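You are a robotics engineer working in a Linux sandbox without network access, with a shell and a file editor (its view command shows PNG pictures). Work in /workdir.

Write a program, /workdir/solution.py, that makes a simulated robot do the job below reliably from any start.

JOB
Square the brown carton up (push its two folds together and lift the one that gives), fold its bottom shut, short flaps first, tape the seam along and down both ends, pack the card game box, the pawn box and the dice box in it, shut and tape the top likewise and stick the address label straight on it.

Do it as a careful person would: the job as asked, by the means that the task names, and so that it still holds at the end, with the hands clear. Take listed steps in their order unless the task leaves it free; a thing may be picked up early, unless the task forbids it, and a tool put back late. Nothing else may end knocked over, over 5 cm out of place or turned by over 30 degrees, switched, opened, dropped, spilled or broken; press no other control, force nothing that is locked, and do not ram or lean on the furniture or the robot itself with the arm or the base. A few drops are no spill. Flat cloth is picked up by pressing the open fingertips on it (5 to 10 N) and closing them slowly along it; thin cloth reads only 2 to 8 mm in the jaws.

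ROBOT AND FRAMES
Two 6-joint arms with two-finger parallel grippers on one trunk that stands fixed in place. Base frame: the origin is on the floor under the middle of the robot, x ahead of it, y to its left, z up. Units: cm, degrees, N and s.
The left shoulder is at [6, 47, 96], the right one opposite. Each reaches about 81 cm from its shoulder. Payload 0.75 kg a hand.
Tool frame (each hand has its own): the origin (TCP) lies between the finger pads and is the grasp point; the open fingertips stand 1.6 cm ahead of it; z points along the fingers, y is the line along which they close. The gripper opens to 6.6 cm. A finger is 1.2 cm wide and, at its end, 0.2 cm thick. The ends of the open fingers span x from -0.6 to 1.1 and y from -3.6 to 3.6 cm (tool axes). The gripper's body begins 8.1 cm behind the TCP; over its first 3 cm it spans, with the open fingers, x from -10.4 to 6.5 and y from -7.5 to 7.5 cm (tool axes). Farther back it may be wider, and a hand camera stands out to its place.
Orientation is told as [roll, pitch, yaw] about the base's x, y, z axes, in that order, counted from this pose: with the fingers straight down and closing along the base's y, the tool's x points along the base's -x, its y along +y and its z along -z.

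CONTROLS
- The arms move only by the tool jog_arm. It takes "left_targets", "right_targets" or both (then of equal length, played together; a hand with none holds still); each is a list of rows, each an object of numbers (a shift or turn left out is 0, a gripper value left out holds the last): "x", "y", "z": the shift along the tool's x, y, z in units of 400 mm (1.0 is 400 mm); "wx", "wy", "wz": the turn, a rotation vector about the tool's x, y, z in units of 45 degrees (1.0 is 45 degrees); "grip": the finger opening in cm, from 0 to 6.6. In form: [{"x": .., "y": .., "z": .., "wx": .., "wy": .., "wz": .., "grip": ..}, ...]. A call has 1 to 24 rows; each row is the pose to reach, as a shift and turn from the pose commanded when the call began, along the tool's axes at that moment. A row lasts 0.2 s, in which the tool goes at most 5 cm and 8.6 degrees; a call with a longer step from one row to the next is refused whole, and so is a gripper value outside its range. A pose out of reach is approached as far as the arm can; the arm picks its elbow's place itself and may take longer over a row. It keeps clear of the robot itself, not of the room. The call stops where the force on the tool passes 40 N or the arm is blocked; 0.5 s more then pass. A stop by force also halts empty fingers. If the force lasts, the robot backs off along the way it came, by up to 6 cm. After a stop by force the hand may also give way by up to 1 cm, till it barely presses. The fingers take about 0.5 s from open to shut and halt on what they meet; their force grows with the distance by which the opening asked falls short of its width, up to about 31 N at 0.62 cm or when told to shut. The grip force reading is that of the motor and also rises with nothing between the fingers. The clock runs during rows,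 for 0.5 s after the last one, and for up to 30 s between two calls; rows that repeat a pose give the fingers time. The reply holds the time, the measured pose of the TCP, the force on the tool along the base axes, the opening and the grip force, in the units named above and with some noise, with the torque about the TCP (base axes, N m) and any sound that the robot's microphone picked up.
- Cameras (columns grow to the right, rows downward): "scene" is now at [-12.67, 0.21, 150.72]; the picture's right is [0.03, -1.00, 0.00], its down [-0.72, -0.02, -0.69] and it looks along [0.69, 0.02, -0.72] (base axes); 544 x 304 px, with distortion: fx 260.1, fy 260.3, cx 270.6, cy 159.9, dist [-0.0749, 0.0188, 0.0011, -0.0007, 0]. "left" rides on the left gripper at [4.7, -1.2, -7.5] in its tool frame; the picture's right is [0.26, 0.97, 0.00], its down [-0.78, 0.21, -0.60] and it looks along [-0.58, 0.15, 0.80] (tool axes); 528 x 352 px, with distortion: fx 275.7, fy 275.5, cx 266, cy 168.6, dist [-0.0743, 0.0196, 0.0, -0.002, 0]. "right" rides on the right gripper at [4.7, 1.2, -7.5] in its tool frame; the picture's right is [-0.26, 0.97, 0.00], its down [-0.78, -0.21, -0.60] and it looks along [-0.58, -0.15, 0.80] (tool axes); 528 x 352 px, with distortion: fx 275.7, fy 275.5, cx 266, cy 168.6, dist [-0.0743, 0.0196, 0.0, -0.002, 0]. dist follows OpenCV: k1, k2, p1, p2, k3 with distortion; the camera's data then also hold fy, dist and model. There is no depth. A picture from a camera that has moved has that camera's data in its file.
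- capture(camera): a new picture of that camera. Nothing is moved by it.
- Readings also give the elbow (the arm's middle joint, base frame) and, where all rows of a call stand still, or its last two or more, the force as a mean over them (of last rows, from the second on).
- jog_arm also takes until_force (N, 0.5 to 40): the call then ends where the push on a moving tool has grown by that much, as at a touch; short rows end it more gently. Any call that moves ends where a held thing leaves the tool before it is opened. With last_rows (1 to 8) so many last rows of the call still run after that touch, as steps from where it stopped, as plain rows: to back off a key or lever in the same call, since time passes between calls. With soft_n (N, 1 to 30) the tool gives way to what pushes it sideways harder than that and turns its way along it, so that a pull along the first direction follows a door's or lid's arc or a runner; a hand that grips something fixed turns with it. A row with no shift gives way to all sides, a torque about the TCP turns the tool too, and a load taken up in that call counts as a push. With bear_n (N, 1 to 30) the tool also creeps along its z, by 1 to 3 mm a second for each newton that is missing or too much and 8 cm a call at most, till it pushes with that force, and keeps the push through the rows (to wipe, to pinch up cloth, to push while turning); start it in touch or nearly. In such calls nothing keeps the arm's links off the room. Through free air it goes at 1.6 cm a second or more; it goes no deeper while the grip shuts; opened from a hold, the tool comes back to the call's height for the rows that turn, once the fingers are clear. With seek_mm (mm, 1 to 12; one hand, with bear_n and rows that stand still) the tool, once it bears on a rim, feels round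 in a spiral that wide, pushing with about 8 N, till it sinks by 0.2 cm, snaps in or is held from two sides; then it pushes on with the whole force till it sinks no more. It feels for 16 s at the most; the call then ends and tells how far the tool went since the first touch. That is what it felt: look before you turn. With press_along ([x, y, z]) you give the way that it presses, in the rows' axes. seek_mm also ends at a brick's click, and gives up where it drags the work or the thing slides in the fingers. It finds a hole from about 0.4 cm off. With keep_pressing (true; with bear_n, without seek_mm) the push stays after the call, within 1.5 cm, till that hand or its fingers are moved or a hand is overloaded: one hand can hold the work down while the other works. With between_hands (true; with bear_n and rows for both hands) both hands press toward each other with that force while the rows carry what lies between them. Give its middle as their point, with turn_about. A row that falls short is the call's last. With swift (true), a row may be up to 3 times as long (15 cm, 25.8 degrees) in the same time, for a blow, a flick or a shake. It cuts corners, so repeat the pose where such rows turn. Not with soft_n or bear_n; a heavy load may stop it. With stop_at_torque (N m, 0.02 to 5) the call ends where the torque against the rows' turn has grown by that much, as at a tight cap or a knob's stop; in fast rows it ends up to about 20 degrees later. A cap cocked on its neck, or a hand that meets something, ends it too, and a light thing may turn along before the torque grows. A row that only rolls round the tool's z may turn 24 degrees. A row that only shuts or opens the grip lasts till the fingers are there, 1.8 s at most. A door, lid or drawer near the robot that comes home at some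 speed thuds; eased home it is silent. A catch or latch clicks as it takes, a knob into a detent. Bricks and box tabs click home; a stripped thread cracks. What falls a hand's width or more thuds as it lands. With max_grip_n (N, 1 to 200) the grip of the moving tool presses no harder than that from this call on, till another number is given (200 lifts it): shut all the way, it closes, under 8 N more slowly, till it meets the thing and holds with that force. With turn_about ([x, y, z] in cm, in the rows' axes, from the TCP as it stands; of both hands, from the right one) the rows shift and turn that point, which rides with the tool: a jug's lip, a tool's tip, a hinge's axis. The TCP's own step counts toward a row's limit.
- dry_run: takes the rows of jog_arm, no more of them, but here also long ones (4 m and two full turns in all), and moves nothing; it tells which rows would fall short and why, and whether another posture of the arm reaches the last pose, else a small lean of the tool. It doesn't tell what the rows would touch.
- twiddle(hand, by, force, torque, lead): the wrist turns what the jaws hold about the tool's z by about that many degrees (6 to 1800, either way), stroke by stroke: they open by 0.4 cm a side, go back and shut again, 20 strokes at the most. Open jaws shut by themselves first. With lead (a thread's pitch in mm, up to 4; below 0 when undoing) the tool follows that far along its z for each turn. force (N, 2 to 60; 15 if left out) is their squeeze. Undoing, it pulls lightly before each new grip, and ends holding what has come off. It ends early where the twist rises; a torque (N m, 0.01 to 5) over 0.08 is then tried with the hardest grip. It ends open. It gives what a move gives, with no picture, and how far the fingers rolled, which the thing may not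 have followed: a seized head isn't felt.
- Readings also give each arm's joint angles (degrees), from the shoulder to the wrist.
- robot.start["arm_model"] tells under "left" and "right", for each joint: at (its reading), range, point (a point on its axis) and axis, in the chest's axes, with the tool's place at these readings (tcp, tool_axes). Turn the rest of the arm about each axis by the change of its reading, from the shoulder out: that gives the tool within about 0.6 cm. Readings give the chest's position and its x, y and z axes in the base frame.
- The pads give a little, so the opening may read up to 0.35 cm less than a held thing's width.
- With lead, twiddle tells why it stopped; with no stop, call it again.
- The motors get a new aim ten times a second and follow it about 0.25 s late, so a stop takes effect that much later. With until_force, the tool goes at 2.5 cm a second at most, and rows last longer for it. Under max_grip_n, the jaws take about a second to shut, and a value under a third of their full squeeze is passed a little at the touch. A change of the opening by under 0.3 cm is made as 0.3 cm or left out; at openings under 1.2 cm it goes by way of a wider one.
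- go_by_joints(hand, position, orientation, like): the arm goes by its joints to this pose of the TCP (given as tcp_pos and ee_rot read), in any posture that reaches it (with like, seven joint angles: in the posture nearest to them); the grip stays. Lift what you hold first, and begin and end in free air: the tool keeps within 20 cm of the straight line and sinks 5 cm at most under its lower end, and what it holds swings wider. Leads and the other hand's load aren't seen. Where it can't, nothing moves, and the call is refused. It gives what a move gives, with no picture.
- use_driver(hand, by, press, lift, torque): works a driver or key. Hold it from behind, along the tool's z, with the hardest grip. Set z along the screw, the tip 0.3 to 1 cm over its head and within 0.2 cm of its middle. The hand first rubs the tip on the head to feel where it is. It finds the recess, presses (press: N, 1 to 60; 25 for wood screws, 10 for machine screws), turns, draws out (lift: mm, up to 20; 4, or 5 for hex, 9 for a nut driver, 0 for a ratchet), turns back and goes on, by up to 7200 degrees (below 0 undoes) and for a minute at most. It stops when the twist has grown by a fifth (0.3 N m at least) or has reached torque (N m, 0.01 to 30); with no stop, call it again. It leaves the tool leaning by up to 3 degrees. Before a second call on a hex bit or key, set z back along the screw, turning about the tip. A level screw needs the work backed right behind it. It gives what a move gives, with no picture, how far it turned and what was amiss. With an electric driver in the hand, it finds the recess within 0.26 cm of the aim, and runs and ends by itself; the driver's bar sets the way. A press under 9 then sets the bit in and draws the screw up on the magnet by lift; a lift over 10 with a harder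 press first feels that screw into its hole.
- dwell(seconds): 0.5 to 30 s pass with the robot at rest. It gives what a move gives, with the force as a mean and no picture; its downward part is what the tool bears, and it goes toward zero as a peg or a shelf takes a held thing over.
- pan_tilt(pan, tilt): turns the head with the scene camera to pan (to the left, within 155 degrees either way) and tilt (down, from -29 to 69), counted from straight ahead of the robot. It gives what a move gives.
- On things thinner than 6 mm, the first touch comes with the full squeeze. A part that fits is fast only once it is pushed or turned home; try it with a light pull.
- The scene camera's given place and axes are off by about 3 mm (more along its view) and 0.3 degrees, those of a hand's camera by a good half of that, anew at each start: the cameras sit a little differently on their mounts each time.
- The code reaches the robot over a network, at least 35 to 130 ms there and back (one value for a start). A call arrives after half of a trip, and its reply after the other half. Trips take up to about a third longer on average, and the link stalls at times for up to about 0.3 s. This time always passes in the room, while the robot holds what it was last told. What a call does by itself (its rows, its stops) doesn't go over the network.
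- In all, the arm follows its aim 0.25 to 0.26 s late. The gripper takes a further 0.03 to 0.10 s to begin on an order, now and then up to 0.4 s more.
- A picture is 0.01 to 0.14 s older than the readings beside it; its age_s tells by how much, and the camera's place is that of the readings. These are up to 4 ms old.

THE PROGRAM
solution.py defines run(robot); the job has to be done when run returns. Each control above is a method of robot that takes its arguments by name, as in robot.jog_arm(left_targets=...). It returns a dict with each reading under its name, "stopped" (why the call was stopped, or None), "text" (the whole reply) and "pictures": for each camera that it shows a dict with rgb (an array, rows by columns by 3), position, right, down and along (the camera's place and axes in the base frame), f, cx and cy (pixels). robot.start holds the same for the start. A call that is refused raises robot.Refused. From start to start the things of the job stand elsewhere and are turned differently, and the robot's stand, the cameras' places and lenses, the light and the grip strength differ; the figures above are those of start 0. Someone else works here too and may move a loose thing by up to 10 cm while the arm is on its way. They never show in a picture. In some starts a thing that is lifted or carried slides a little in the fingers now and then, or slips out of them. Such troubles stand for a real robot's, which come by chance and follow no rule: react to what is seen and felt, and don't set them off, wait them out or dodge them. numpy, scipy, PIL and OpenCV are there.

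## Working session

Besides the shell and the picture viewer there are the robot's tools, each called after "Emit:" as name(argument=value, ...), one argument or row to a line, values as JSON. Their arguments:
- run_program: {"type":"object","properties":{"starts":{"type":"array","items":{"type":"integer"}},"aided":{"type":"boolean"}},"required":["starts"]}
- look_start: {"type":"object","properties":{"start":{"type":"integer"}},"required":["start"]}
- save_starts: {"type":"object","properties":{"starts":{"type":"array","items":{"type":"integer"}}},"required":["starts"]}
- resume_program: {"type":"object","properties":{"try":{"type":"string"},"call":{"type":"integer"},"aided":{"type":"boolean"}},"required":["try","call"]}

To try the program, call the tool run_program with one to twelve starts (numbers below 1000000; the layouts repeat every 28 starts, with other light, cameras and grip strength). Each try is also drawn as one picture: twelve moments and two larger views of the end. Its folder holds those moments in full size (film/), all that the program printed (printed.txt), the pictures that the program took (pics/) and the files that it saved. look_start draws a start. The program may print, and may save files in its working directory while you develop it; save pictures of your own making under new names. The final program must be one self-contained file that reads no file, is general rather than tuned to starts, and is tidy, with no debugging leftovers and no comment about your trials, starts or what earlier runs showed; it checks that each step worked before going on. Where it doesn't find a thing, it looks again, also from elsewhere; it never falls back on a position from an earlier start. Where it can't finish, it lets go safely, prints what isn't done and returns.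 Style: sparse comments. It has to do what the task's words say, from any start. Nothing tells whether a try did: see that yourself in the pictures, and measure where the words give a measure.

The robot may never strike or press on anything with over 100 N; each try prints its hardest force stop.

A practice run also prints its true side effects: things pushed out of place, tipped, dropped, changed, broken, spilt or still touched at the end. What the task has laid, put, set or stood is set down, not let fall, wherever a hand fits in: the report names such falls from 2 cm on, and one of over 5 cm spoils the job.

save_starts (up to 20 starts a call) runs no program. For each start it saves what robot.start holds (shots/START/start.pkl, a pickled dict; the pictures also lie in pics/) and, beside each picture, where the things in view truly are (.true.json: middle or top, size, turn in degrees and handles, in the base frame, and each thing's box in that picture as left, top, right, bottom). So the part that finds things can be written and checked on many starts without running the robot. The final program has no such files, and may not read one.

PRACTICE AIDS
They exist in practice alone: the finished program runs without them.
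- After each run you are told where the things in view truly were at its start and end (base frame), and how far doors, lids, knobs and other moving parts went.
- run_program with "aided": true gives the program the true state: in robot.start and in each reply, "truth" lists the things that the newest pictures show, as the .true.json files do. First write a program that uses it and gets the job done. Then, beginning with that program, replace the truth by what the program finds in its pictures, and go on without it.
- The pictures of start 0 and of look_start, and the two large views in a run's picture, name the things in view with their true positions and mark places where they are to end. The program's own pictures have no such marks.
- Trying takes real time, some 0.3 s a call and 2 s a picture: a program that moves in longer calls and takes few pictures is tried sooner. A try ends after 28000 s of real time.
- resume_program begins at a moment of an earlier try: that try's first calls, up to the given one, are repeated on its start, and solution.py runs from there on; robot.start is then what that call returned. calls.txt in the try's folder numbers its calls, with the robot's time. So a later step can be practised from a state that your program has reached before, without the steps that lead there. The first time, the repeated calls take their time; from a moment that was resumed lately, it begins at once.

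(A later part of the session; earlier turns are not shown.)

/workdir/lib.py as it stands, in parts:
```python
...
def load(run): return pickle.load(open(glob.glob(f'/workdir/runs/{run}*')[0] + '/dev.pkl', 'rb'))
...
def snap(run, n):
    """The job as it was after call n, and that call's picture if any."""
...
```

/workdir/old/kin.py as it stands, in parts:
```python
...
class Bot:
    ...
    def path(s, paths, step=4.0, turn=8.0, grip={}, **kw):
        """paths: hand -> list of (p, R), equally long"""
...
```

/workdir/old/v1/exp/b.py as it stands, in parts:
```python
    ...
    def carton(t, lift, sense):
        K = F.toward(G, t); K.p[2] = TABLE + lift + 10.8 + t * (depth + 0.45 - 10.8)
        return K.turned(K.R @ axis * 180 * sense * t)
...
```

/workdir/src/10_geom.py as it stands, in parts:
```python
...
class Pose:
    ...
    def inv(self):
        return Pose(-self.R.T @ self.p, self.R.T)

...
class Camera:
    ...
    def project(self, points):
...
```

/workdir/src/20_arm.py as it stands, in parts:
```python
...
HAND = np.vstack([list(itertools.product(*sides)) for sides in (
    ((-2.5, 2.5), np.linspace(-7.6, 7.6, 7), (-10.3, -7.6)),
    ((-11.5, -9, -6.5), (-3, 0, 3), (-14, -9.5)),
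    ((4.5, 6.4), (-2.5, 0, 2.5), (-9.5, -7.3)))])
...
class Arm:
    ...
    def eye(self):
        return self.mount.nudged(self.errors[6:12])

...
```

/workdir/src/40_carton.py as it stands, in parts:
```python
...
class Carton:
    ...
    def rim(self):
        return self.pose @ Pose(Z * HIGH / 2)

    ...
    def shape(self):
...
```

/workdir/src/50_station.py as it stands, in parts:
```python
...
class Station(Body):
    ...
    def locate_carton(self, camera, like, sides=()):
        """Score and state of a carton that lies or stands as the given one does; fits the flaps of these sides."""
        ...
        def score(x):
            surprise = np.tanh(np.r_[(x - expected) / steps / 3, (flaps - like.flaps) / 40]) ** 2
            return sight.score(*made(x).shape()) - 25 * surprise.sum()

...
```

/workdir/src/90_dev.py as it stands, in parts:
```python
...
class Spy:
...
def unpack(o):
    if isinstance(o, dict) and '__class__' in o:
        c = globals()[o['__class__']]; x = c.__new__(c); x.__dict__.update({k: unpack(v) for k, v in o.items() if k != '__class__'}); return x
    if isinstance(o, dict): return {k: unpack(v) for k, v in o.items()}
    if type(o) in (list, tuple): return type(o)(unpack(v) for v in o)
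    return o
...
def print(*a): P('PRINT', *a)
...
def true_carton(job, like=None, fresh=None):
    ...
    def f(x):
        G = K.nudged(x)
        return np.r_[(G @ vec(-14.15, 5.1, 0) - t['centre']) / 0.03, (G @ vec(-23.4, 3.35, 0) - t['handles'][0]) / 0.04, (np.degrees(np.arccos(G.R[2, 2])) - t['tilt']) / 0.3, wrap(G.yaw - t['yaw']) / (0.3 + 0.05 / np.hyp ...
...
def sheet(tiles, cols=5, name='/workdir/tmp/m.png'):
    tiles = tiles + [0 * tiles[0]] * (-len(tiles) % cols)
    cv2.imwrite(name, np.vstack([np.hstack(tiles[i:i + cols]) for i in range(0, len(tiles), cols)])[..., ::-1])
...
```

```bash
cd /workdir && ./lg 068_start1 | sed -n '/^\[11[0-9]/,/^\[150/p' | head -32; ./lg 068_start5 | sed -n '/^\[10[0-9]/,/^\[13[0-9]/p'; cat > tmp/t.py <<'E'
from lib import *
for run, ns in (('068_start1', range(122, 130)), ('068_start5', range(486, 493))):
    d = load(run)
    for e in d['log']:
        if e['n'] in ns:
            t = e['truth'].get('blue tape gun')
            print(e['n'], e['call'], e['kw'].get('max_grip_n'), e['right_tcp_pos'], e['right_gripper_width'], e['right_gripper_force'], t and (t['centre'], t['yaw'], t['tilt']), e.get('heard'), e['stopped'])
E
python3 tmp/t.py
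```

```text
[112] C [43 -14.3 89] yaw -30.5 th 87.7 [96 96 90 90]
[114] l tip [37.5 -12.1 95.1] miss [0.3 -0.1 -1 -1.2 -0.3 0.6] F [0.1 -1.7 14.4] w 6.54
[116] see [42.8 -14.3 89] yaw -29.1 th 89.5 [94 94 90 90] q0.87 err [-0.2 0] 1.5 th+2 [-2 -2 -0 -0]
[117] gun (0, 0)
[120] see tape gun q0.91 err [0.1 -0.1] 0 
[120] gun (0, 0)
[125] r tip [35.8 -54.2 76.9] miss [0.2 0.3 -0.2 -0.2 0.1 -0.2] F [0.4 0.4 0.9] w 2.2
[126] STOPPED jog_arm stopped in row 6 (right hand): the held thing left the tool; the commanded pose is now the measured one
[126] PRINT the tape gun slipped out of the fingers; trying again
[126] at seal take_gun move drive play check_holds
[132] see [43.1 -14.5 89] yaw -30.8 th 90.9 [94 94 54 57] q0.98 err [-0 -0] 0.8 th+0 [-2 -2 1 4]
[135] see [43 -14.5 89] yaw -30.7 th 91.2 [94 94 54 57] q0.97 err [-0.1 0] 0.9 th+0 [-2 -2 1 4]
[143] C [43.4 -14.2 89] yaw -31.7 th 87.7 [96 96 89 90]
[145] l tip [38.1 -12.4 95.4] miss [0 -0.4 -0.5 -0.5 -0.2 0.8] F [4.1 -4.6 4.1] w 6.6
[147] see [42.5 -14.6 89] yaw -30.1 th 91.0 [94 94 90 69] q0.88 err [-0.3 0.2] 1.3 th+3 [-2 -2 2 -19]
[147] PRINT a long flap has sprung up; trying again
[147] at seal fold_long_flaps
[152] see [42.3 -15.2 89] yaw -33.8 th 90.3 [94 94 54 57] q0.95 err [-0 -0] 1.1 th+1 [-2 -2 1 4]
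[155] see [42.2 -15.1 89] yaw -34.1 th 90.6 [94 94 54 57] q0.97 err [-0.1 0] 0.9 th+2 [-2 -2 1 4]
[163] C [42.5 -14.8 89] yaw -34.9 th 87.7 [96 96 89 90]
[165] l tip [37.7 -12.6 95.4] miss [-0.2 -0.7 -0.5 -0.2 -0 0.9] F [3.7 -4 5] w 6.6
[167] see [41.8 -15.3 89] yaw -33.9 th 91.1 [94 94 90 69] q0.88 err [-0.2 0.1] 0.9 th+3 [-2 -2 3 -18]
[167] PRINT a long flap has sprung up; trying again
[167] at seal fold_long_flaps
[172] see [41.5 -15.8 89] yaw -37.0 th 90.8 [94 94 54 57] q0.94 err [-0.1 -0] 1.3 th+2 [-2 -2 1 4]
[175] see [41.4 -15.8 89] yaw -37.1 th 90.9 [94 94 54 57] q0.94 err [-0.2 0] 1.2 th+2 [-2 -2 1 4]
[183] C [41.7 -15.6 89] yaw -38.1 th 87.7 [96 96 89 90]
[185] l tip [36.7 -13.2 95.5] miss [-0.2 -0.8 -0.6 -0.6 -0.2 1] F [3.5 -3.4 4.5] w 6.6
[187] see [41.1 -16.1 89] yaw -37.1 th 90.8 [94 94 90 69] q0.88 err [-0.1 0.1] 1.0 th+3 [-2 -2 4 -18]
[187] Traceback (most recent call last):
@run @experiment @close_end @insist @seal @fold_long_flaps <run_path>.Failed: a long flap has sprung up
[187] real time 710.82
[100] see [43 -14.4 89] yaw -31.1 th 92.4 [94 94 0 0] q0.99 err [0.1 -0.2] 1.2 th+0 [-2 -2 -1 -0]
[103] see [43 -14.4 89] yaw -31.5 th 92.4 [94 94 0 0] q0.99 err [0 -0.2] 0.9 th+0 [-2 -2 -1 -0]
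[108] see [43.5 -14.5 89] yaw -31.8 th 91.8 [94 94 36 36] q0.96 err [0.2 -0.2] 1.2 th-1 [-2 -2 -2 2]
[112] C [44.3 -13.4 89] yaw -32.1 th 88.8 [98 105 91 72]
[114] l tip [41 -10.9 94.8] miss [0.4 -0.8 2.2 1.8 1.2 0.3] F [4.5 0.2 11.7] w 6.58
[116] see [43.2 -15.2 89] yaw -30.3 th 89.2 [94 94 90 39] q0.96 err [0.1 -0.1] 1.1 th+1 [-3 -10 -1 -2]
[116] PRINT a long flap has sprung up; trying again
[116] at seal fold_long_flaps
[121] see [40.7 -15.4 89] yaw -30.6 th 88.9 [94 94 54 39] q0.96 err [0.1 -0.2] 1.1 th+1 [-2 -2 1 -2]
[124] see [40.7 -15.4 89] yaw -30.6 th 88.9 [94 94 54 39] q0.96 err [0.1 -0.2] 1.0 th+1 [-2 -2 1 -2]
[132] C [40.8 -14.9 89] yaw -30.6 th 87.9 [96 96 90 90]
122 jog_arm None [35.57, -53.95, 83.26] 5.49 0.1 ([40.1, -52.6, 78.8], -4.0, 0) None NoneTraceback (most recent call last):
  File "/workdir/tmp/t.py", line 7, in <module>
    print(e['n'], e['call'], e['kw'].get('max_grip_n'), e['right_tcp_pos'], e['right_gripper_width'], e['right_gripper_force'], t and (t['centre'], t['yaw'], t['tilt']), e.get('heard'), e['stopped'])
                                                        ~^^^^^^^^^^^^^^^^^
KeyError: 'right_tcp_pos'
```

```bash
cd /workdir && ./lq 068_start3 068_start4 | grep -v "far f4.8\|top f4.8\|near f5.4\|G roller"
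```

```text
runs/068_start3
[18] see pawn box q0.77 err [0.1 0.5] 12 
[19] shift 6 lean (0, 20)
[53] see [42.4 -13.3 89] yaw -57.3 th 102.3 [0 0 0 0] q0.93 err [-0 0] 2.6 th+2 [-1 0 -0 -0]
[62] see [41.2 -12.9 89] yaw -56.2 th 93.6 [35 35 0 0] q0.84 err [-0.9 0.1] 3.8 th+4 [-4 -5 -0 -0]
[70] see [41.9 -13 89] yaw -57.2 th 92.4 [66 54 0 0] q0.95 err [-0.2 -0] 2.8 th+2 [-0 -12 -0 -0]
[79] see [41.9 -13.2 89] yaw -56.9 th 93.8 [94 54 0 0] q0.95 err [-0.3 -0] 2.7 th+2 [-2 -12 -0 -0]
[81] see [41.6 -13.2 89] yaw -56.3 th 94.5 [94 54 0 0] q0.93 err [-0.6 0] 3.2 th+3 [-2 -12 -0 -0]
[538] C?
[538] T address label centre=[45.6, -9.6, 86.4] yaw=-122.0 tilt=0
[538] ALL DONE
[538] real time 2141.56

lowest carton quality 0.67
runs/068_start4
[19] shift 16.93 lean (0, 0)
[75] crease 1.93 1.6
[118] gun (4, 0)
[431] gun (4, 0)
[433] gun (4, 0)
[473] SOUND heard: rip, snap, rip
[557] C?
[557] T address label centre=[45.5, -10.6, 86.4] yaw=-123.0 tilt=0
[557] ALL DONE
[557] real time 2217.5

lowest carton quality 0.72
```

```bash
cd /workdir && cat > zoom <<'E'
#!/usr/bin/env python3
# zoom run:call ... : crops of scene pictures round the carton -> tmp/m.png
from lib import *
tiles = []
for a in sys.argv[1:]:
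    run, n = a.split(':'); j, cam = snap(run, int(n)); c = cam.project(j.carton.rim.p); k = 3.2; size = 380
    im = cv2.warpAffine(cam.image, np.c_[np.eye(2) * k, size / 2 - k * c], (size, size), flags=cv2.INTER_CUBIC)
    im = (255 * (im.clip(0, 255) / 255) ** 0.7).astype(np.uint8); cv2.putText(im, a, (3, 14), 0, 0.5, (255, 255, 0), 1); tiles.append(im)
sheet(tiles, min(4, len(tiles)))
E
chmod +x zoom; ./zoom 068_start5:112 068_start5:116 068_start1:116 068_start1:147; cat > tmp/t.py <<'E'
from lib import *
for run, ns in (('068_start1', range(124, 130)), ('068_start5', range(486, 493))):
    d = load(run)
    for e in d['log']:
        if e['n'] in ns and e['call'] != 'capture':
            t = e['truth'].get('blue tape gun')
            print(e['n'], e['call'], e['kw'].get('max_grip_n'), e['right_tcp_pos'], e['right_gripper_width'], e['right_gripper_force'], t and (t['centre'], t['yaw'], t['tilt']), e.get('heard'), e['stopped'] and e['stopped'][:20])
for run in ('068_start5', '068_start3'):
  for n in range(104, 115):
    j, _ = snap(run, n); f = j.carton.rim.inv()
    print(n, *[f"{a.name[0]} goal {np.round(f @ a.goal @ (1.6*Z),1)} at {np.round(f @ a.pose @ (1.6*Z),1)} F {np.round(f.R @ a.force)}" for a in j.arms])
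E
python3 tmp/t.py | sed 's/  */ /g'
```

```text
124 jog_arm None [35.58, -54.0, 78.71] 5.49 0.0 ([40.1, -52.6, 78.8], -4.0, 0) None None
125 jog_arm 12 [35.42, -53.96, 78.55] 2.2 10.2 ([40.1, -52.6, 78.8], -4.0, 0) None None
126 jog_arm None [36.96, -54.12, 83.98] 0.0 14.3 ([40.3, -52.7, 78.8], -5.0, 0) None stopped in row 6 (ri
128 jog_arm 200 [37.06, -54.09, 94.44] 6.6 0.0 ([40.3, -52.7, 78.8], -5.0, 0) None None
129 jog_arm None [37.05, -54.09, 94.46] 6.6 0.0 ([40.3, -52.7, 78.8], -5.0, 0) None None
486 jog_arm None [20.22, -27.33, 111.84] 2.2 31.3 ([22.4, -29.2, 106.6], -24.0, 91) None None
487 jog_arm None [46.0, -56.93, 98.34] 2.17 31.0 ([42.0, -58.6, 94.1], 179.0, 52) None None
488 jog_arm None [46.5, -55.15, 98.4] 2.17 31.2 ([50.1, -52.5, 94.2], 13.0, 52) None None
489 jog_arm None [48.08, -55.19, 94.02] 0.0 25.2 ([48.0, -60.2, 78.8], 51.0, 0) None stopped in row 5 (ri
491 jog_arm 200 [47.99, -55.18, 105.32] 6.61 0.1 ([48.0, -60.2, 78.8], 51.0, 0) None None
492 jog_arm None [47.99, -55.17, 105.35] 6.61 0.0 ([48.0, -60.2, 78.8], 51.0, 0) None None
104 l goal [-1.5 8.2 6.9] at [-1.6 7.9 6.6] F [12. -3. 0.] r goal [-1.5 -8.4 6.9] at [-1.6 -8.3 7. ] F [1. 1. 3.]
105 l goal [-1.5 6.4 6.9] at [-1.2 6.9 6.6] F [-9. 5. -2.] r goal [-1.5 -6.5 6.9] at [-1.4 -6.4 6.9] F [-1. -6. -1.]
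106 l goal [-1.5 5.2 6.6] at [-1. 6.3 6.5] F [-5. 8. 1.] r goal [-1.5 -5.3 6.6] at [-1.2 -5.3 6.6] F [ -2. -11. 0.]
107 l goal [-1.5 3.7 5.9] at [-1. 4.3 5.6] F [-6. 9. 2.] r goal [-1.5 -3.9 6. ] at [-1.1 -3.9 5.7] F [ -0. -10. 2.]
108 l goal [-2. 3.6 5.9] at [-1.6 4.1 5.6] F [-6. 9. 2.] r goal [-1.9 -4. 6. ] at [-1.6 -4. 5.7] F [ -0. -10. 2.]
109 l goal [-2.3 2.6 4.9] at [-3.3 0.9 3.5] F [7. 2. 5.] r goal [-0.6 -2.7 4.9] at [-1.3 -2.6 4.6] F [-3. -8. 3.]
110 l goal [-3.5 1.5 3.1] at [-3.7 1.8 1.6] F [16. -2. 2.] r goal [ 0.5 -1.6 3.2] at [-1.1 -1. 3.5] F [-9. -8. 12.]
111 l goal [-3.5 1. 1.1] at [-3.1 2.1 1.2] F [-2. 8. 19.] r goal [ 0.5 -1.2 1.1] at [-0.5 -0.7 3. ] F [ -9. -10. 29.]
112 l goal [-3.5 1. 1.1] at [-3.1 2.1 1.2] F [-2. 8. 19.] r goal [ 0.5 -1.2 1.1] at [-0.5 -0.7 3. ] F [ -9. -10. 29.]
113 l goal [-5. -0.3 0.6] at [-3.1 3.8 0.8] F [12. 2. 13.] r goal [ 0.5 -1.2 1.1] at [-0.5 -0.7 2.1] F [-9. -4. 21.]
114 l goal [-5. -0.3 0.6] at [-4.1 1.8 0.8] F [ 4. 3. 12.] r goal [ 0.5 -5.2 6.1] at [ 0.3 -5.3 5.6] F [ 1. 2. -1.]
104 l goal [-1.5 5.2 6.6] at [-0.9 6.1 6.7] F [-10. 9. 0.] r goal [-1.5 -5.3 6.6] at [-1.2 -5.3 6.6] F [ -1. -10. 2.]
105 l goal [-1.5 3.7 5.9] at [-1.1 4.2 5.9] F [-7. 9. 0.] r goal [-1.5 -3.9 6. ] at [-1.2 -3.8 6. ] F [ -0. -10. 3.]
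106 l goal [-1.9 3.4 5.9] at [-1.5 3.8 5.9] F [-7. 9. 0.] r goal [-1.9 -4.2 6. ] at [-1.6 -4.2 6. ] F [ -0. -10. 3.]
107 l goal [-2.3 2.6 4.9] at [-2.4 2.5 4.3] F [12. 3. 4.] r goal [-0.6 -2.7 4.9] at [-1.4 -2.5 4.6] F [ -4. -10. 3.]
108 l goal [-3.5 1.5 3.1] at [-4.1 0.6 3.1] F [9. 1. 5.] r goal [ 0.5 -1.6 3.2] at [-0.7 -1.4 2.8] F [-4. -6. 4.]
109 l goal [-3.5 1. 1.1] at [-4. 0.3 1.5] F [-4. 6. 20.] r goal [ 0.5 -1.2 1.1] at [-0.2 -1.2 1.4] F [-6. -5. 18.]
110 l goal [-3.5 1. 1.1] at [-4. 0.3 1.5] F [-4. 6. 20.] r goal [ 0.5 -1.2 1.1] at [-0.2 -1.2 1.4] F [-6. -5. 18.]
111 l goal [-5. -0.3 0.6] at [-6.1 -1.1 1. ] F [-1. -1. 15.] r goal [ 0.5 -1.2 1.1] at [-0.1 -1.1 1.4] F [-5. -4. 17.]
112 l goal [-5. -0.3 0.6] at [-6.2 -1.3 1. ] F [ 1. -2. 13.] r goal [ 0.5 -5.2 6.1] at [ 0.5 -5.3 5.9] F [ 2. 3. -1.]
113 l goal [-5. -0.3 0.6] at [-6.1 -1.3 1. ] F [-0. -1. 11.] r goal [ 3.3 -42.3 12.4] at [ 3.5 -42.4 12.4] F [-0. 1. -4.]
114 l goal [-4.8 0.1 0.6] at [-5.9 -0.9 1. ] F [-1. -1. 11.] r goal [ 1.9 -42.2 12.4] at [ 2.1 -42.3 12.4] F [-0. 1. -4.]
```

View /workdir/tmp/m.png

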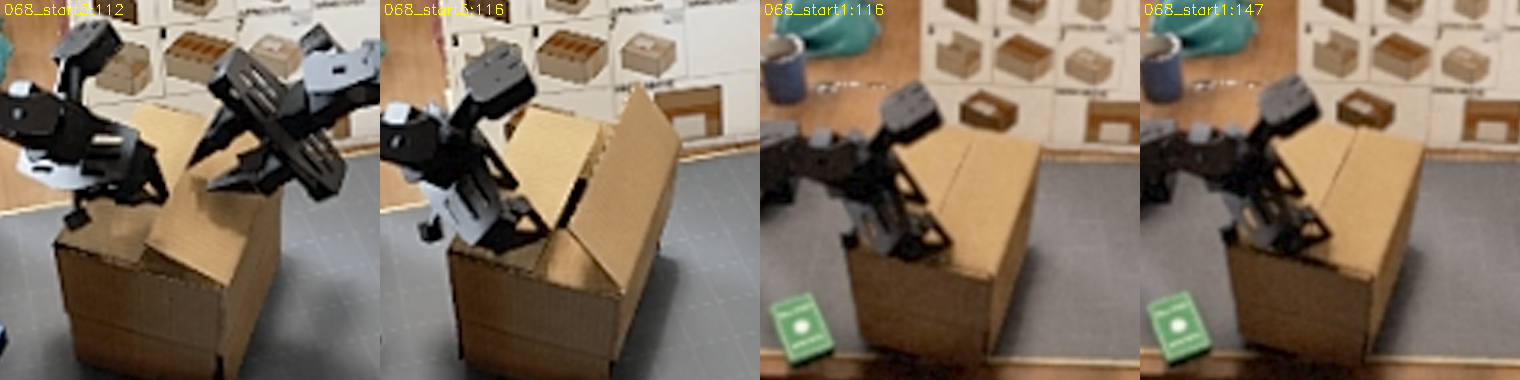

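```bash
cd /workdir && cat src/40_carton.py; cat > tmp/t.py <<'E'
from lib import *
for run in sorted(os.path.basename(p) for p in glob.glob('runs/06[4578]_start*')):
    d = load(run); fn = {e['n']: e['fn'] for e in d['log']}
    for n, like, sides in d['cases']:
        if 'see_carton' in fn[n] and ('fold_long_flaps' in fn[n] or fn[n][-4] == 'seal') and sides:
            j, cam = snap(run, n); like = unpack(like); like.flaps[2:] = 90; s, c = j.locate_carton(cam, like, ())
            sight = j.seen[1]; out = []; both = 'fold_long_flaps' not in fn[n]
            try: t = true_carton(j, like).flaps[2:]
            except Exception: t = None
            for a in (90, 84, 78, 72, 66, 60, 54, 48, 42, 36):
                c.flaps[3 - both:] = a; out.append(sight.score(*c.shape()))
            print(run, n, 'B' if both else 'R', t, np.round(np.array(out[1:]) - out[0]).astype(int))
E
python3 tmp/t.py | sed 's/  */ /g'
```

```text
LONG, WIDE, HIGH, FLAP, CARD = 22.0, 16.0, 10.0, 8.0, 0.4
FAR_END, NEAR_END, LEFT_SIDE, RIGHT_SIDE = range(4)
ENDS, LONG_SIDES = (FAR_END, NEAR_END), (LEFT_SIDE, RIGHT_SIDE)
LYING = np.array([[0.0, 0, 1], [1, 0, 0], [0, 1, 0]])


class Carton:
    """Its frame lies in the middle of the tube: x along the seam, z toward the end that is worked on."""

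    def __init__(self, pose, angle=90.0, flaps=(0, 0, 0, 0), sealed=False):
        self.pose, self.angle, self.flaps, self.sealed = pose, angle, vec(*flaps), sealed

    @classmethod
    def lying(cls, base, angle):
        """Lying on a long wall; the base frame is under the middle of that wall, with x along the tube."""
        return cls(base @ Pose((0, -WIDE / 2 * cosd(angle), CARD + WIDE / 2 * sind(angle)), LYING), angle)

    @classmethod
    def standing(cls, x, y, yaw, angle, flaps=(0, 0, 0, 0), sealed=False):
        return cls(flat_pose(x, y, yaw, TABLE + HIGH / 2 + 0.05 + (CARD / 2 if sealed else FLAP)), angle, flaps, sealed)

    @property
    def upright(self):
        return self.pose.R[2, 2] > 0.7

    @property
    def base(self):
        return self.pose @ Carton.lying(Pose(), self.angle).pose.inv()

    @property
    def rim(self):
        return self.pose @ Pose(Z * HIGH / 2)

    def other_end(self):
        return Carton(self.pose @ Pose(R=turn(180 * X)), 180 - self.angle)

    def wall(self, side):
        """Middle of the wall's inner face, half its length, its direction and its outward normal."""
        slant, sign = vec(-cosd(self.angle), sind(self.angle), 0), 1 - 2 * (side % 2)
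        if side >= LEFT_SIDE:
            return sign * slant * WIDE / 2, LONG / 2, X, sign * Y
        return sign * X * LONG / 2, WIDE / 2, slant, sign * np.cross(slant, Z)

    def flap(self, side, angle, end=1):
        """Middle of the flap's hinge, the way to its free edge and its outward normal."""
        middle, _, _, normal = self.wall(side)
        hinge = middle + normal * CARD / 2 + end * Z * (HIGH / 2 + (0.04 if side >= LEFT_SIDE else -0.3))
        return hinge, end * Z * cosd(angle) - normal * sind(angle), normal * cosd(angle) + end * Z * sind(angle)

    def shape(self):
        faces, weights = [], []
        for side, angle in enumerate(self.flaps):
            (_, half, along, normal), (hinge, way, _) = self.wall(side), self.flap(side, angle)
            span, corner = along * (2 * half + CARD), hinge - along * (half + CARD / 2)
            foot = -Z * (hinge[2] + HIGH / 2 + (CARD / 2 if self.sealed else FLAP))
            covered = side < LEFT_SIDE and min(self.flaps[2:]) > 70
            faces += [parallelogram(corner + normal * CARD / 4, span, foot), parallelogram(corner, span, way * FLAP)]
            weights += [(min(abs(angle) / 30, 1), 0.5, 1, 0.5), vec(0, 0.6, side < LEFT_SIDE or angle < 84, 0.6) * (not covered)]
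        return self.pose @ np.array(faces), np.array(weights)

    def block(self):
        x, y = LONG / 2 + CARD + WIDE / 2 * abs(cosd(self.angle)), CARD + WIDE / 2 * sind(self.angle)
        below, above = CARD if self.sealed else FLAP, max(CARD, FLAP * cosd(self.flaps).max())
        return Block(self.pose, (-x, -y, -HIGH / 2 - below), (x, y, HIGH / 2 + above))
064_start6 125 R [90.4 49.2] [ 6 17 30 54 73 130 113 55 15]
065_start1 119 R [90.4 90.4] [-13 -15 -29 -5 -12 -31 -51 -59 -75]
065_start6 119 R [90.4 90.4] [-24 -35 -40 -27 -44 -55 -74 -85 -93]
065_start6 210 B [90.5 90.4] [ -56 -83 -113 -118 -135 -132 -176 -174 -208]
067_start13 115 R [90.4 90.4] [-24 -33 -46 -28 -38 -40 -51 -42 -39]
067_start13 177 B [90.4 90.4] [ -32 -81 -115 -111 -110 -149 -159 -131 -113]
067_start13 421 R [90.4 90.4] [ -17 -43 -57 -53 -58 -73 -106 -130 -153]
067_start13 481 B None [ -32 -80 -105 -135 -176 -235 -288 -320 -336]
067_start2 116 R [90.5 90.4] [-24 -27 -28 -5 -21 -13 -24 -12 -15]
067_start2 181 B [90.5 90.4] [-32 -47 -45 -5 -22 -64 -73 -62 -24]
067_start2 458 R [90.4 90.4] [-18 -35 -41 -29 -28 -29 -43 -48 -59]
067_start2 520 B None [ -52 -99 -131 -133 -154 -212 -269 -276 -259]
068_start1 116 R [90.4 90.4] [-17 -21 -22 -4 0 -10 -18 -8 -27]
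068_start1 147 R [87.5 87.8] [ 0 14 10 12 17 12 -17 -28 -43]
068_start1 167 R [86.7 87.5] [ 3 7 9 17 9 12 -16 -34 -46]
068_start1 187 R [86.4 87.1] [ -2 0 10 22 -4 -20 -24 -63 -73]
068_start3 114 R [90.4 90.4] [ -9 -19 -26 -17 -28 -37 -50 -49 -43]
068_start3 177 B [90.4 90.4] [ -23 -40 -60 -51 -67 -88 -104 -100 -96]
068_start3 407 R [90.4 90.4] [ -8 -17 -38 -39 -62 -91 -109 -128 -147]
068_start3 470 B None [ -27 -74 -103 -115 -149 -196 -251 -272 -275]
068_start4 115 R [90.4 90.5] [ -18 -37 -54 -37 -54 -68 -101 -99 -98]
068_start4 189 B [90.5 90.4] [ -48 -72 -106 -109 -133 -178 -201 -196 -167]
068_start4 430 R [90.4 90.4] [ -22 -45 -65 -58 -75 -104 -127 -139 -166]
068_start4 489 B None [ -49 -102 -135 -149 -182 -244 -324 -342 -328]
068_start5 116 R [90.8 40.9] [ -5 51 53 97 116 124 141 213 203]
068_start5 136 R [90.5 90.5] [ -32 -57 -73 -69 -78 -99 -113 -119 -124]
068_start5 196 B [90.5 90.4] [ -54 -95 -124 -112 -131 -181 -211 -205 -200]
068_start5 436 R [90.5 90.5] [ -24 -35 -40 -36 -21 -34 -93 -119 -149]
068_start5 510 R [90.5 90.5] [ -20 -31 -32 -12 -37 -64 -85 -109 -127]
068_start5 572 B None [ -54 -97 -120 -135 -190 -279 -310 -344 -362]
```

```bash
cd /workdir && cat > tmp/t.py <<'E'
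from lib import *
for run, ns in (('068_start1', (111, 113, 142, 144)), ('068_start5', (131, 133)), ('068_start3', (109, 111))):
  for n in ns:
    j, _ = snap(run, n); f = j.carton.rim.inv(); a = j.left
    print(n, f"goal {np.round(f @ a.goal @ (1.6*Z),1)} at {np.round(f @ a.pose @ (1.6*Z),1)} F {np.round(f.R @ a.force)}", np.round(a.joints), 'lead', a.lead, 'miss', np.round(a.joints + a.errors[:6] - a.goal_joints, 1), 'low', np.round((f @ a.pose @ HAND)[:, 2].min(), 1), a.opening, 'tips', np.round(f @ a.pose @ np.array([(0.55, s * a.opening / 2, 1.6) for s in (-1, 1)]), 1).tolist())
E
python3 tmp/t.py | sed 's/  */ /g'
```

```text
111 goal [-3.5 1. 1.1] at [-3.8 0.1 1.7] F [-1. 3. 19.] [52. 42. 55. 32. 48. -1.] lead [ 1. 1. 1. 1. -1. -1.] miss [ 0.9 -0.5 0.1 0.1 -0.4 0.1] low 3.2 2.67 tips [[-4.7, -1.0, 2.0], [-3.9, 1.3, 0.8]]
113 goal [-5. -0.3 0.6] at [-5.8 -1. 1.1] F [-0. -1. 14.] [ 56. 38. 62. 26. 42. -32.] lead [ 1. -1. 1. -1. -1. -1.] miss [ 0.9 -0.9 0.4 -0.5 0.9 0.4] low 3.0 6.51 tips [[-8.5, -2.9, 0.8], [-3.8, 1.6, 0.7]]
142 goal [-3.5 1. 1.1] at [-4. 0.3 2. ] F [ 1. -1. 6.] [53. 42. 54. 30. 48. 1.] lead [ 1. 1. 1. 1. -1. -1.] miss [ 0.7 -0.6 -0.7 -0.5 0.9 0.3] low 3.6 2.73 tips [[-4.8, -0.9, 2.3], [-4.0, 1.4, 1.0]]
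144 goal [-5. -0.3 0.6] at [-5. 0.1 1.2] F [ 5. -0. 4.] [ 55. 39. 61. 25. 42. -30.] lead [ 1. -1. 1. -1. -1. -1.] miss [-0.3 -0.5 -0.4 -0.7 1.1 0.7] low 3.0 6.6 tips [[-7.6, -2.0, 0.8], [-2.9, 2.7, 0.8]]
131 goal [-3.5 1. 1.1] at [-4. 0.3 1.4] F [-6. 3. 18.] [58. 43. 53. 23. 45. 4.] lead [ 1. 1. 1. 1. -1. -1.] miss [ 0.5 0.1 -0.8 0.3 1.1 0.2] low 3.1 2.7 tips [[-4.8, -0.8, 1.7], [-4.0, 1.4, 0.5]]
133 goal [-5. -0.3 0.6] at [-6. -1. 0.9] F [ 1. -2. 14.] [ 62. 40. 60. 16. 39. -25.] lead [ 1. -1. 1. -1. -1. -1.] miss [ 0.9 -0.8 0.5 -0.8 0.9 1.1] low 2.8 6.55 tips [[-8.6, -3.0, 0.5], [-3.9, 1.6, 0.5]]
109 goal [-3.5 1. 1.1] at [-4. 0.3 1.5] F [-4. 6. 20.] [54. 41. 56. 31. 46. -4.] lead [ 1. 1. 1. 1. -1. -1.] miss [ 0.6 -0.2 -0.3 0.1 0.7 0.3] low 3.1 2.7 tips [[-4.9, -0.8, 1.8], [-4.1, 1.4, 0.5]]
111 goal [-5. -0.3 0.6] at [-6.1 -1.1 1. ] F [-1. -1. 15.] [ 57. 37. 64. 25. 39. -36.] lead [ 1. -1. 1. -1. -1. -1.] miss [ 1. -0.9 0.6 -0.4 1.1 0. ] low 2.9 6.5 tips [[-8.8, -3.1, 0.6], [-4.1, 1.4, 0.6]]
```

```bash
cd /workdir && cat > tmp/t.py <<'E'
from lib import *
for run, ns in (('068_start1', (69, 73, 74, 75, 76, 83, 85, 88, 125, 126, 128, 129, 130, 131)), ('068_start5', (488, 489, 491, 493, 494))):
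    d = load(run)
    for e in d['log']:
        if e['n'] in ns and e['call'] != 'capture':
            j, _ = snap(run, e['n'])
            print(e['n'], e['call'], e['fn'][-4:-1], e['left_tcp_pos'], e['left_ft_force'], 'cmd-read', np.round(j.left.command.p - j.left.reading.p, 1), bool(e['stopped']))
E
python3 tmp/t.py | sed 's/  */ /g'
```

```text
69 jog_arm ['reach', 'move', 'drive'] [23.93, 51.28, 108.01] [-2.5, 0.2, -2.7] cmd-read [0.1 0. 0.4] False
73 jog_arm ['crease', 'move', 'drive'] [23.93, 51.29, 108.01] [-1.2, -0.6, -1.2] cmd-read [0.1 0. 0.4] False
74 jog_arm ['close_end', 'insist', 'crease'] [23.93, 51.29, 108.01] [-0.6, 0.1, 0.0] cmd-read [0.1 0. 0.4] True
75 dwell ['experiment', 'close_end', 'insist'] [23.93, 51.29, 108.01] [-0.7, 0.3, 0.0] cmd-read [0.1 0. 0.4] False
76 jog_arm ['close_end', 'insist', 'crease'] [23.93, 51.29, 108.01] [0.6, 0.3, 0.6] cmd-read [0.1 0. 0.4] False
83 jog_arm ['crease', 'move', 'drive'] [23.93, 51.29, 108.01] [-0.6, -0.2, -0.4] cmd-read [0.1 0. 0.4] False
85 dwell ['experiment', 'close_end', 'insist'] [23.93, 51.29, 108.01] [0.6, 1.2, 0.5] cmd-read [0.1 0. 0.4] False
88 go_by_joints ['park', 'reach', 'travel'] [23.93, 51.28, 108.01] [0.5, 0.5, -0.3] cmd-read [0.1 0. 0.4] False
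125 jog_arm ['seal', 'take_gun', 'seize'] [37.95, -10.12, 95.69] [-0.1, -2.0, 14.1] cmd-read [ 0.6 0.9 -1.3] False
126 jog_arm ['take_gun', 'move', 'drive'] [38.06, -10.25, 96.07] [-0.2, 1.9, 3.5] cmd-read [ 0.5 1. -1.7] True
128 jog_arm ['insist', 'let_go', 'drive'] [37.08, -4.88, 105.66] [5.5, -5.4, -1.0] cmd-read [ 0.5 0.8 -0.3] False
129 jog_arm ['reach', 'move', 'drive'] [23.1, 50.86, 107.17] [-2.1, -0.8, -2.5] cmd-read [0.9 0.6 1.2] False
130 go_by_joints ['park', 'reach', 'travel'] [23.07, 50.9, 107.17] [-1.1, -0.4, -2.5] cmd-read [0.9 0.6 1.2] False
131 jog_arm ['reach', 'move', 'drive'] [23.07, 50.9, 107.17] [-0.5, -2.2, -1.6] cmd-read [0.9 0.6 1.2] False
488 jog_arm ['glide', 'move', 'drive'] [46.56, -9.58, 91.27] [0.2, -1.1, -3.2] cmd-read [ 0.5 -0.1 3.8] False
489 jog_arm ['return_gun', 'move', 'drive'] [46.53, -9.58, 91.48] [-5.2, 5.8, -0.1] cmd-read [ 0.5 -0.1 3.5] True
491 jog_arm ['insist', 'let_go', 'drive'] [46.52, -3.33, 97.09] [7.4, -6.2, -0.9] cmd-read [0.3 0.4 4.5] False
493 go_by_joints ['park', 'reach', 'travel'] [24.01, 51.42, 108.07] [-1.2, -0.3, -2.1] cmd-read [0. 0.1 0.7] False
494 jog_arm ['reach', 'move', 'drive'] [24.01, 51.42, 108.07] [-1.7, -0.1, -2.3] cmd-read [0. 0.1 0.7] False
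```

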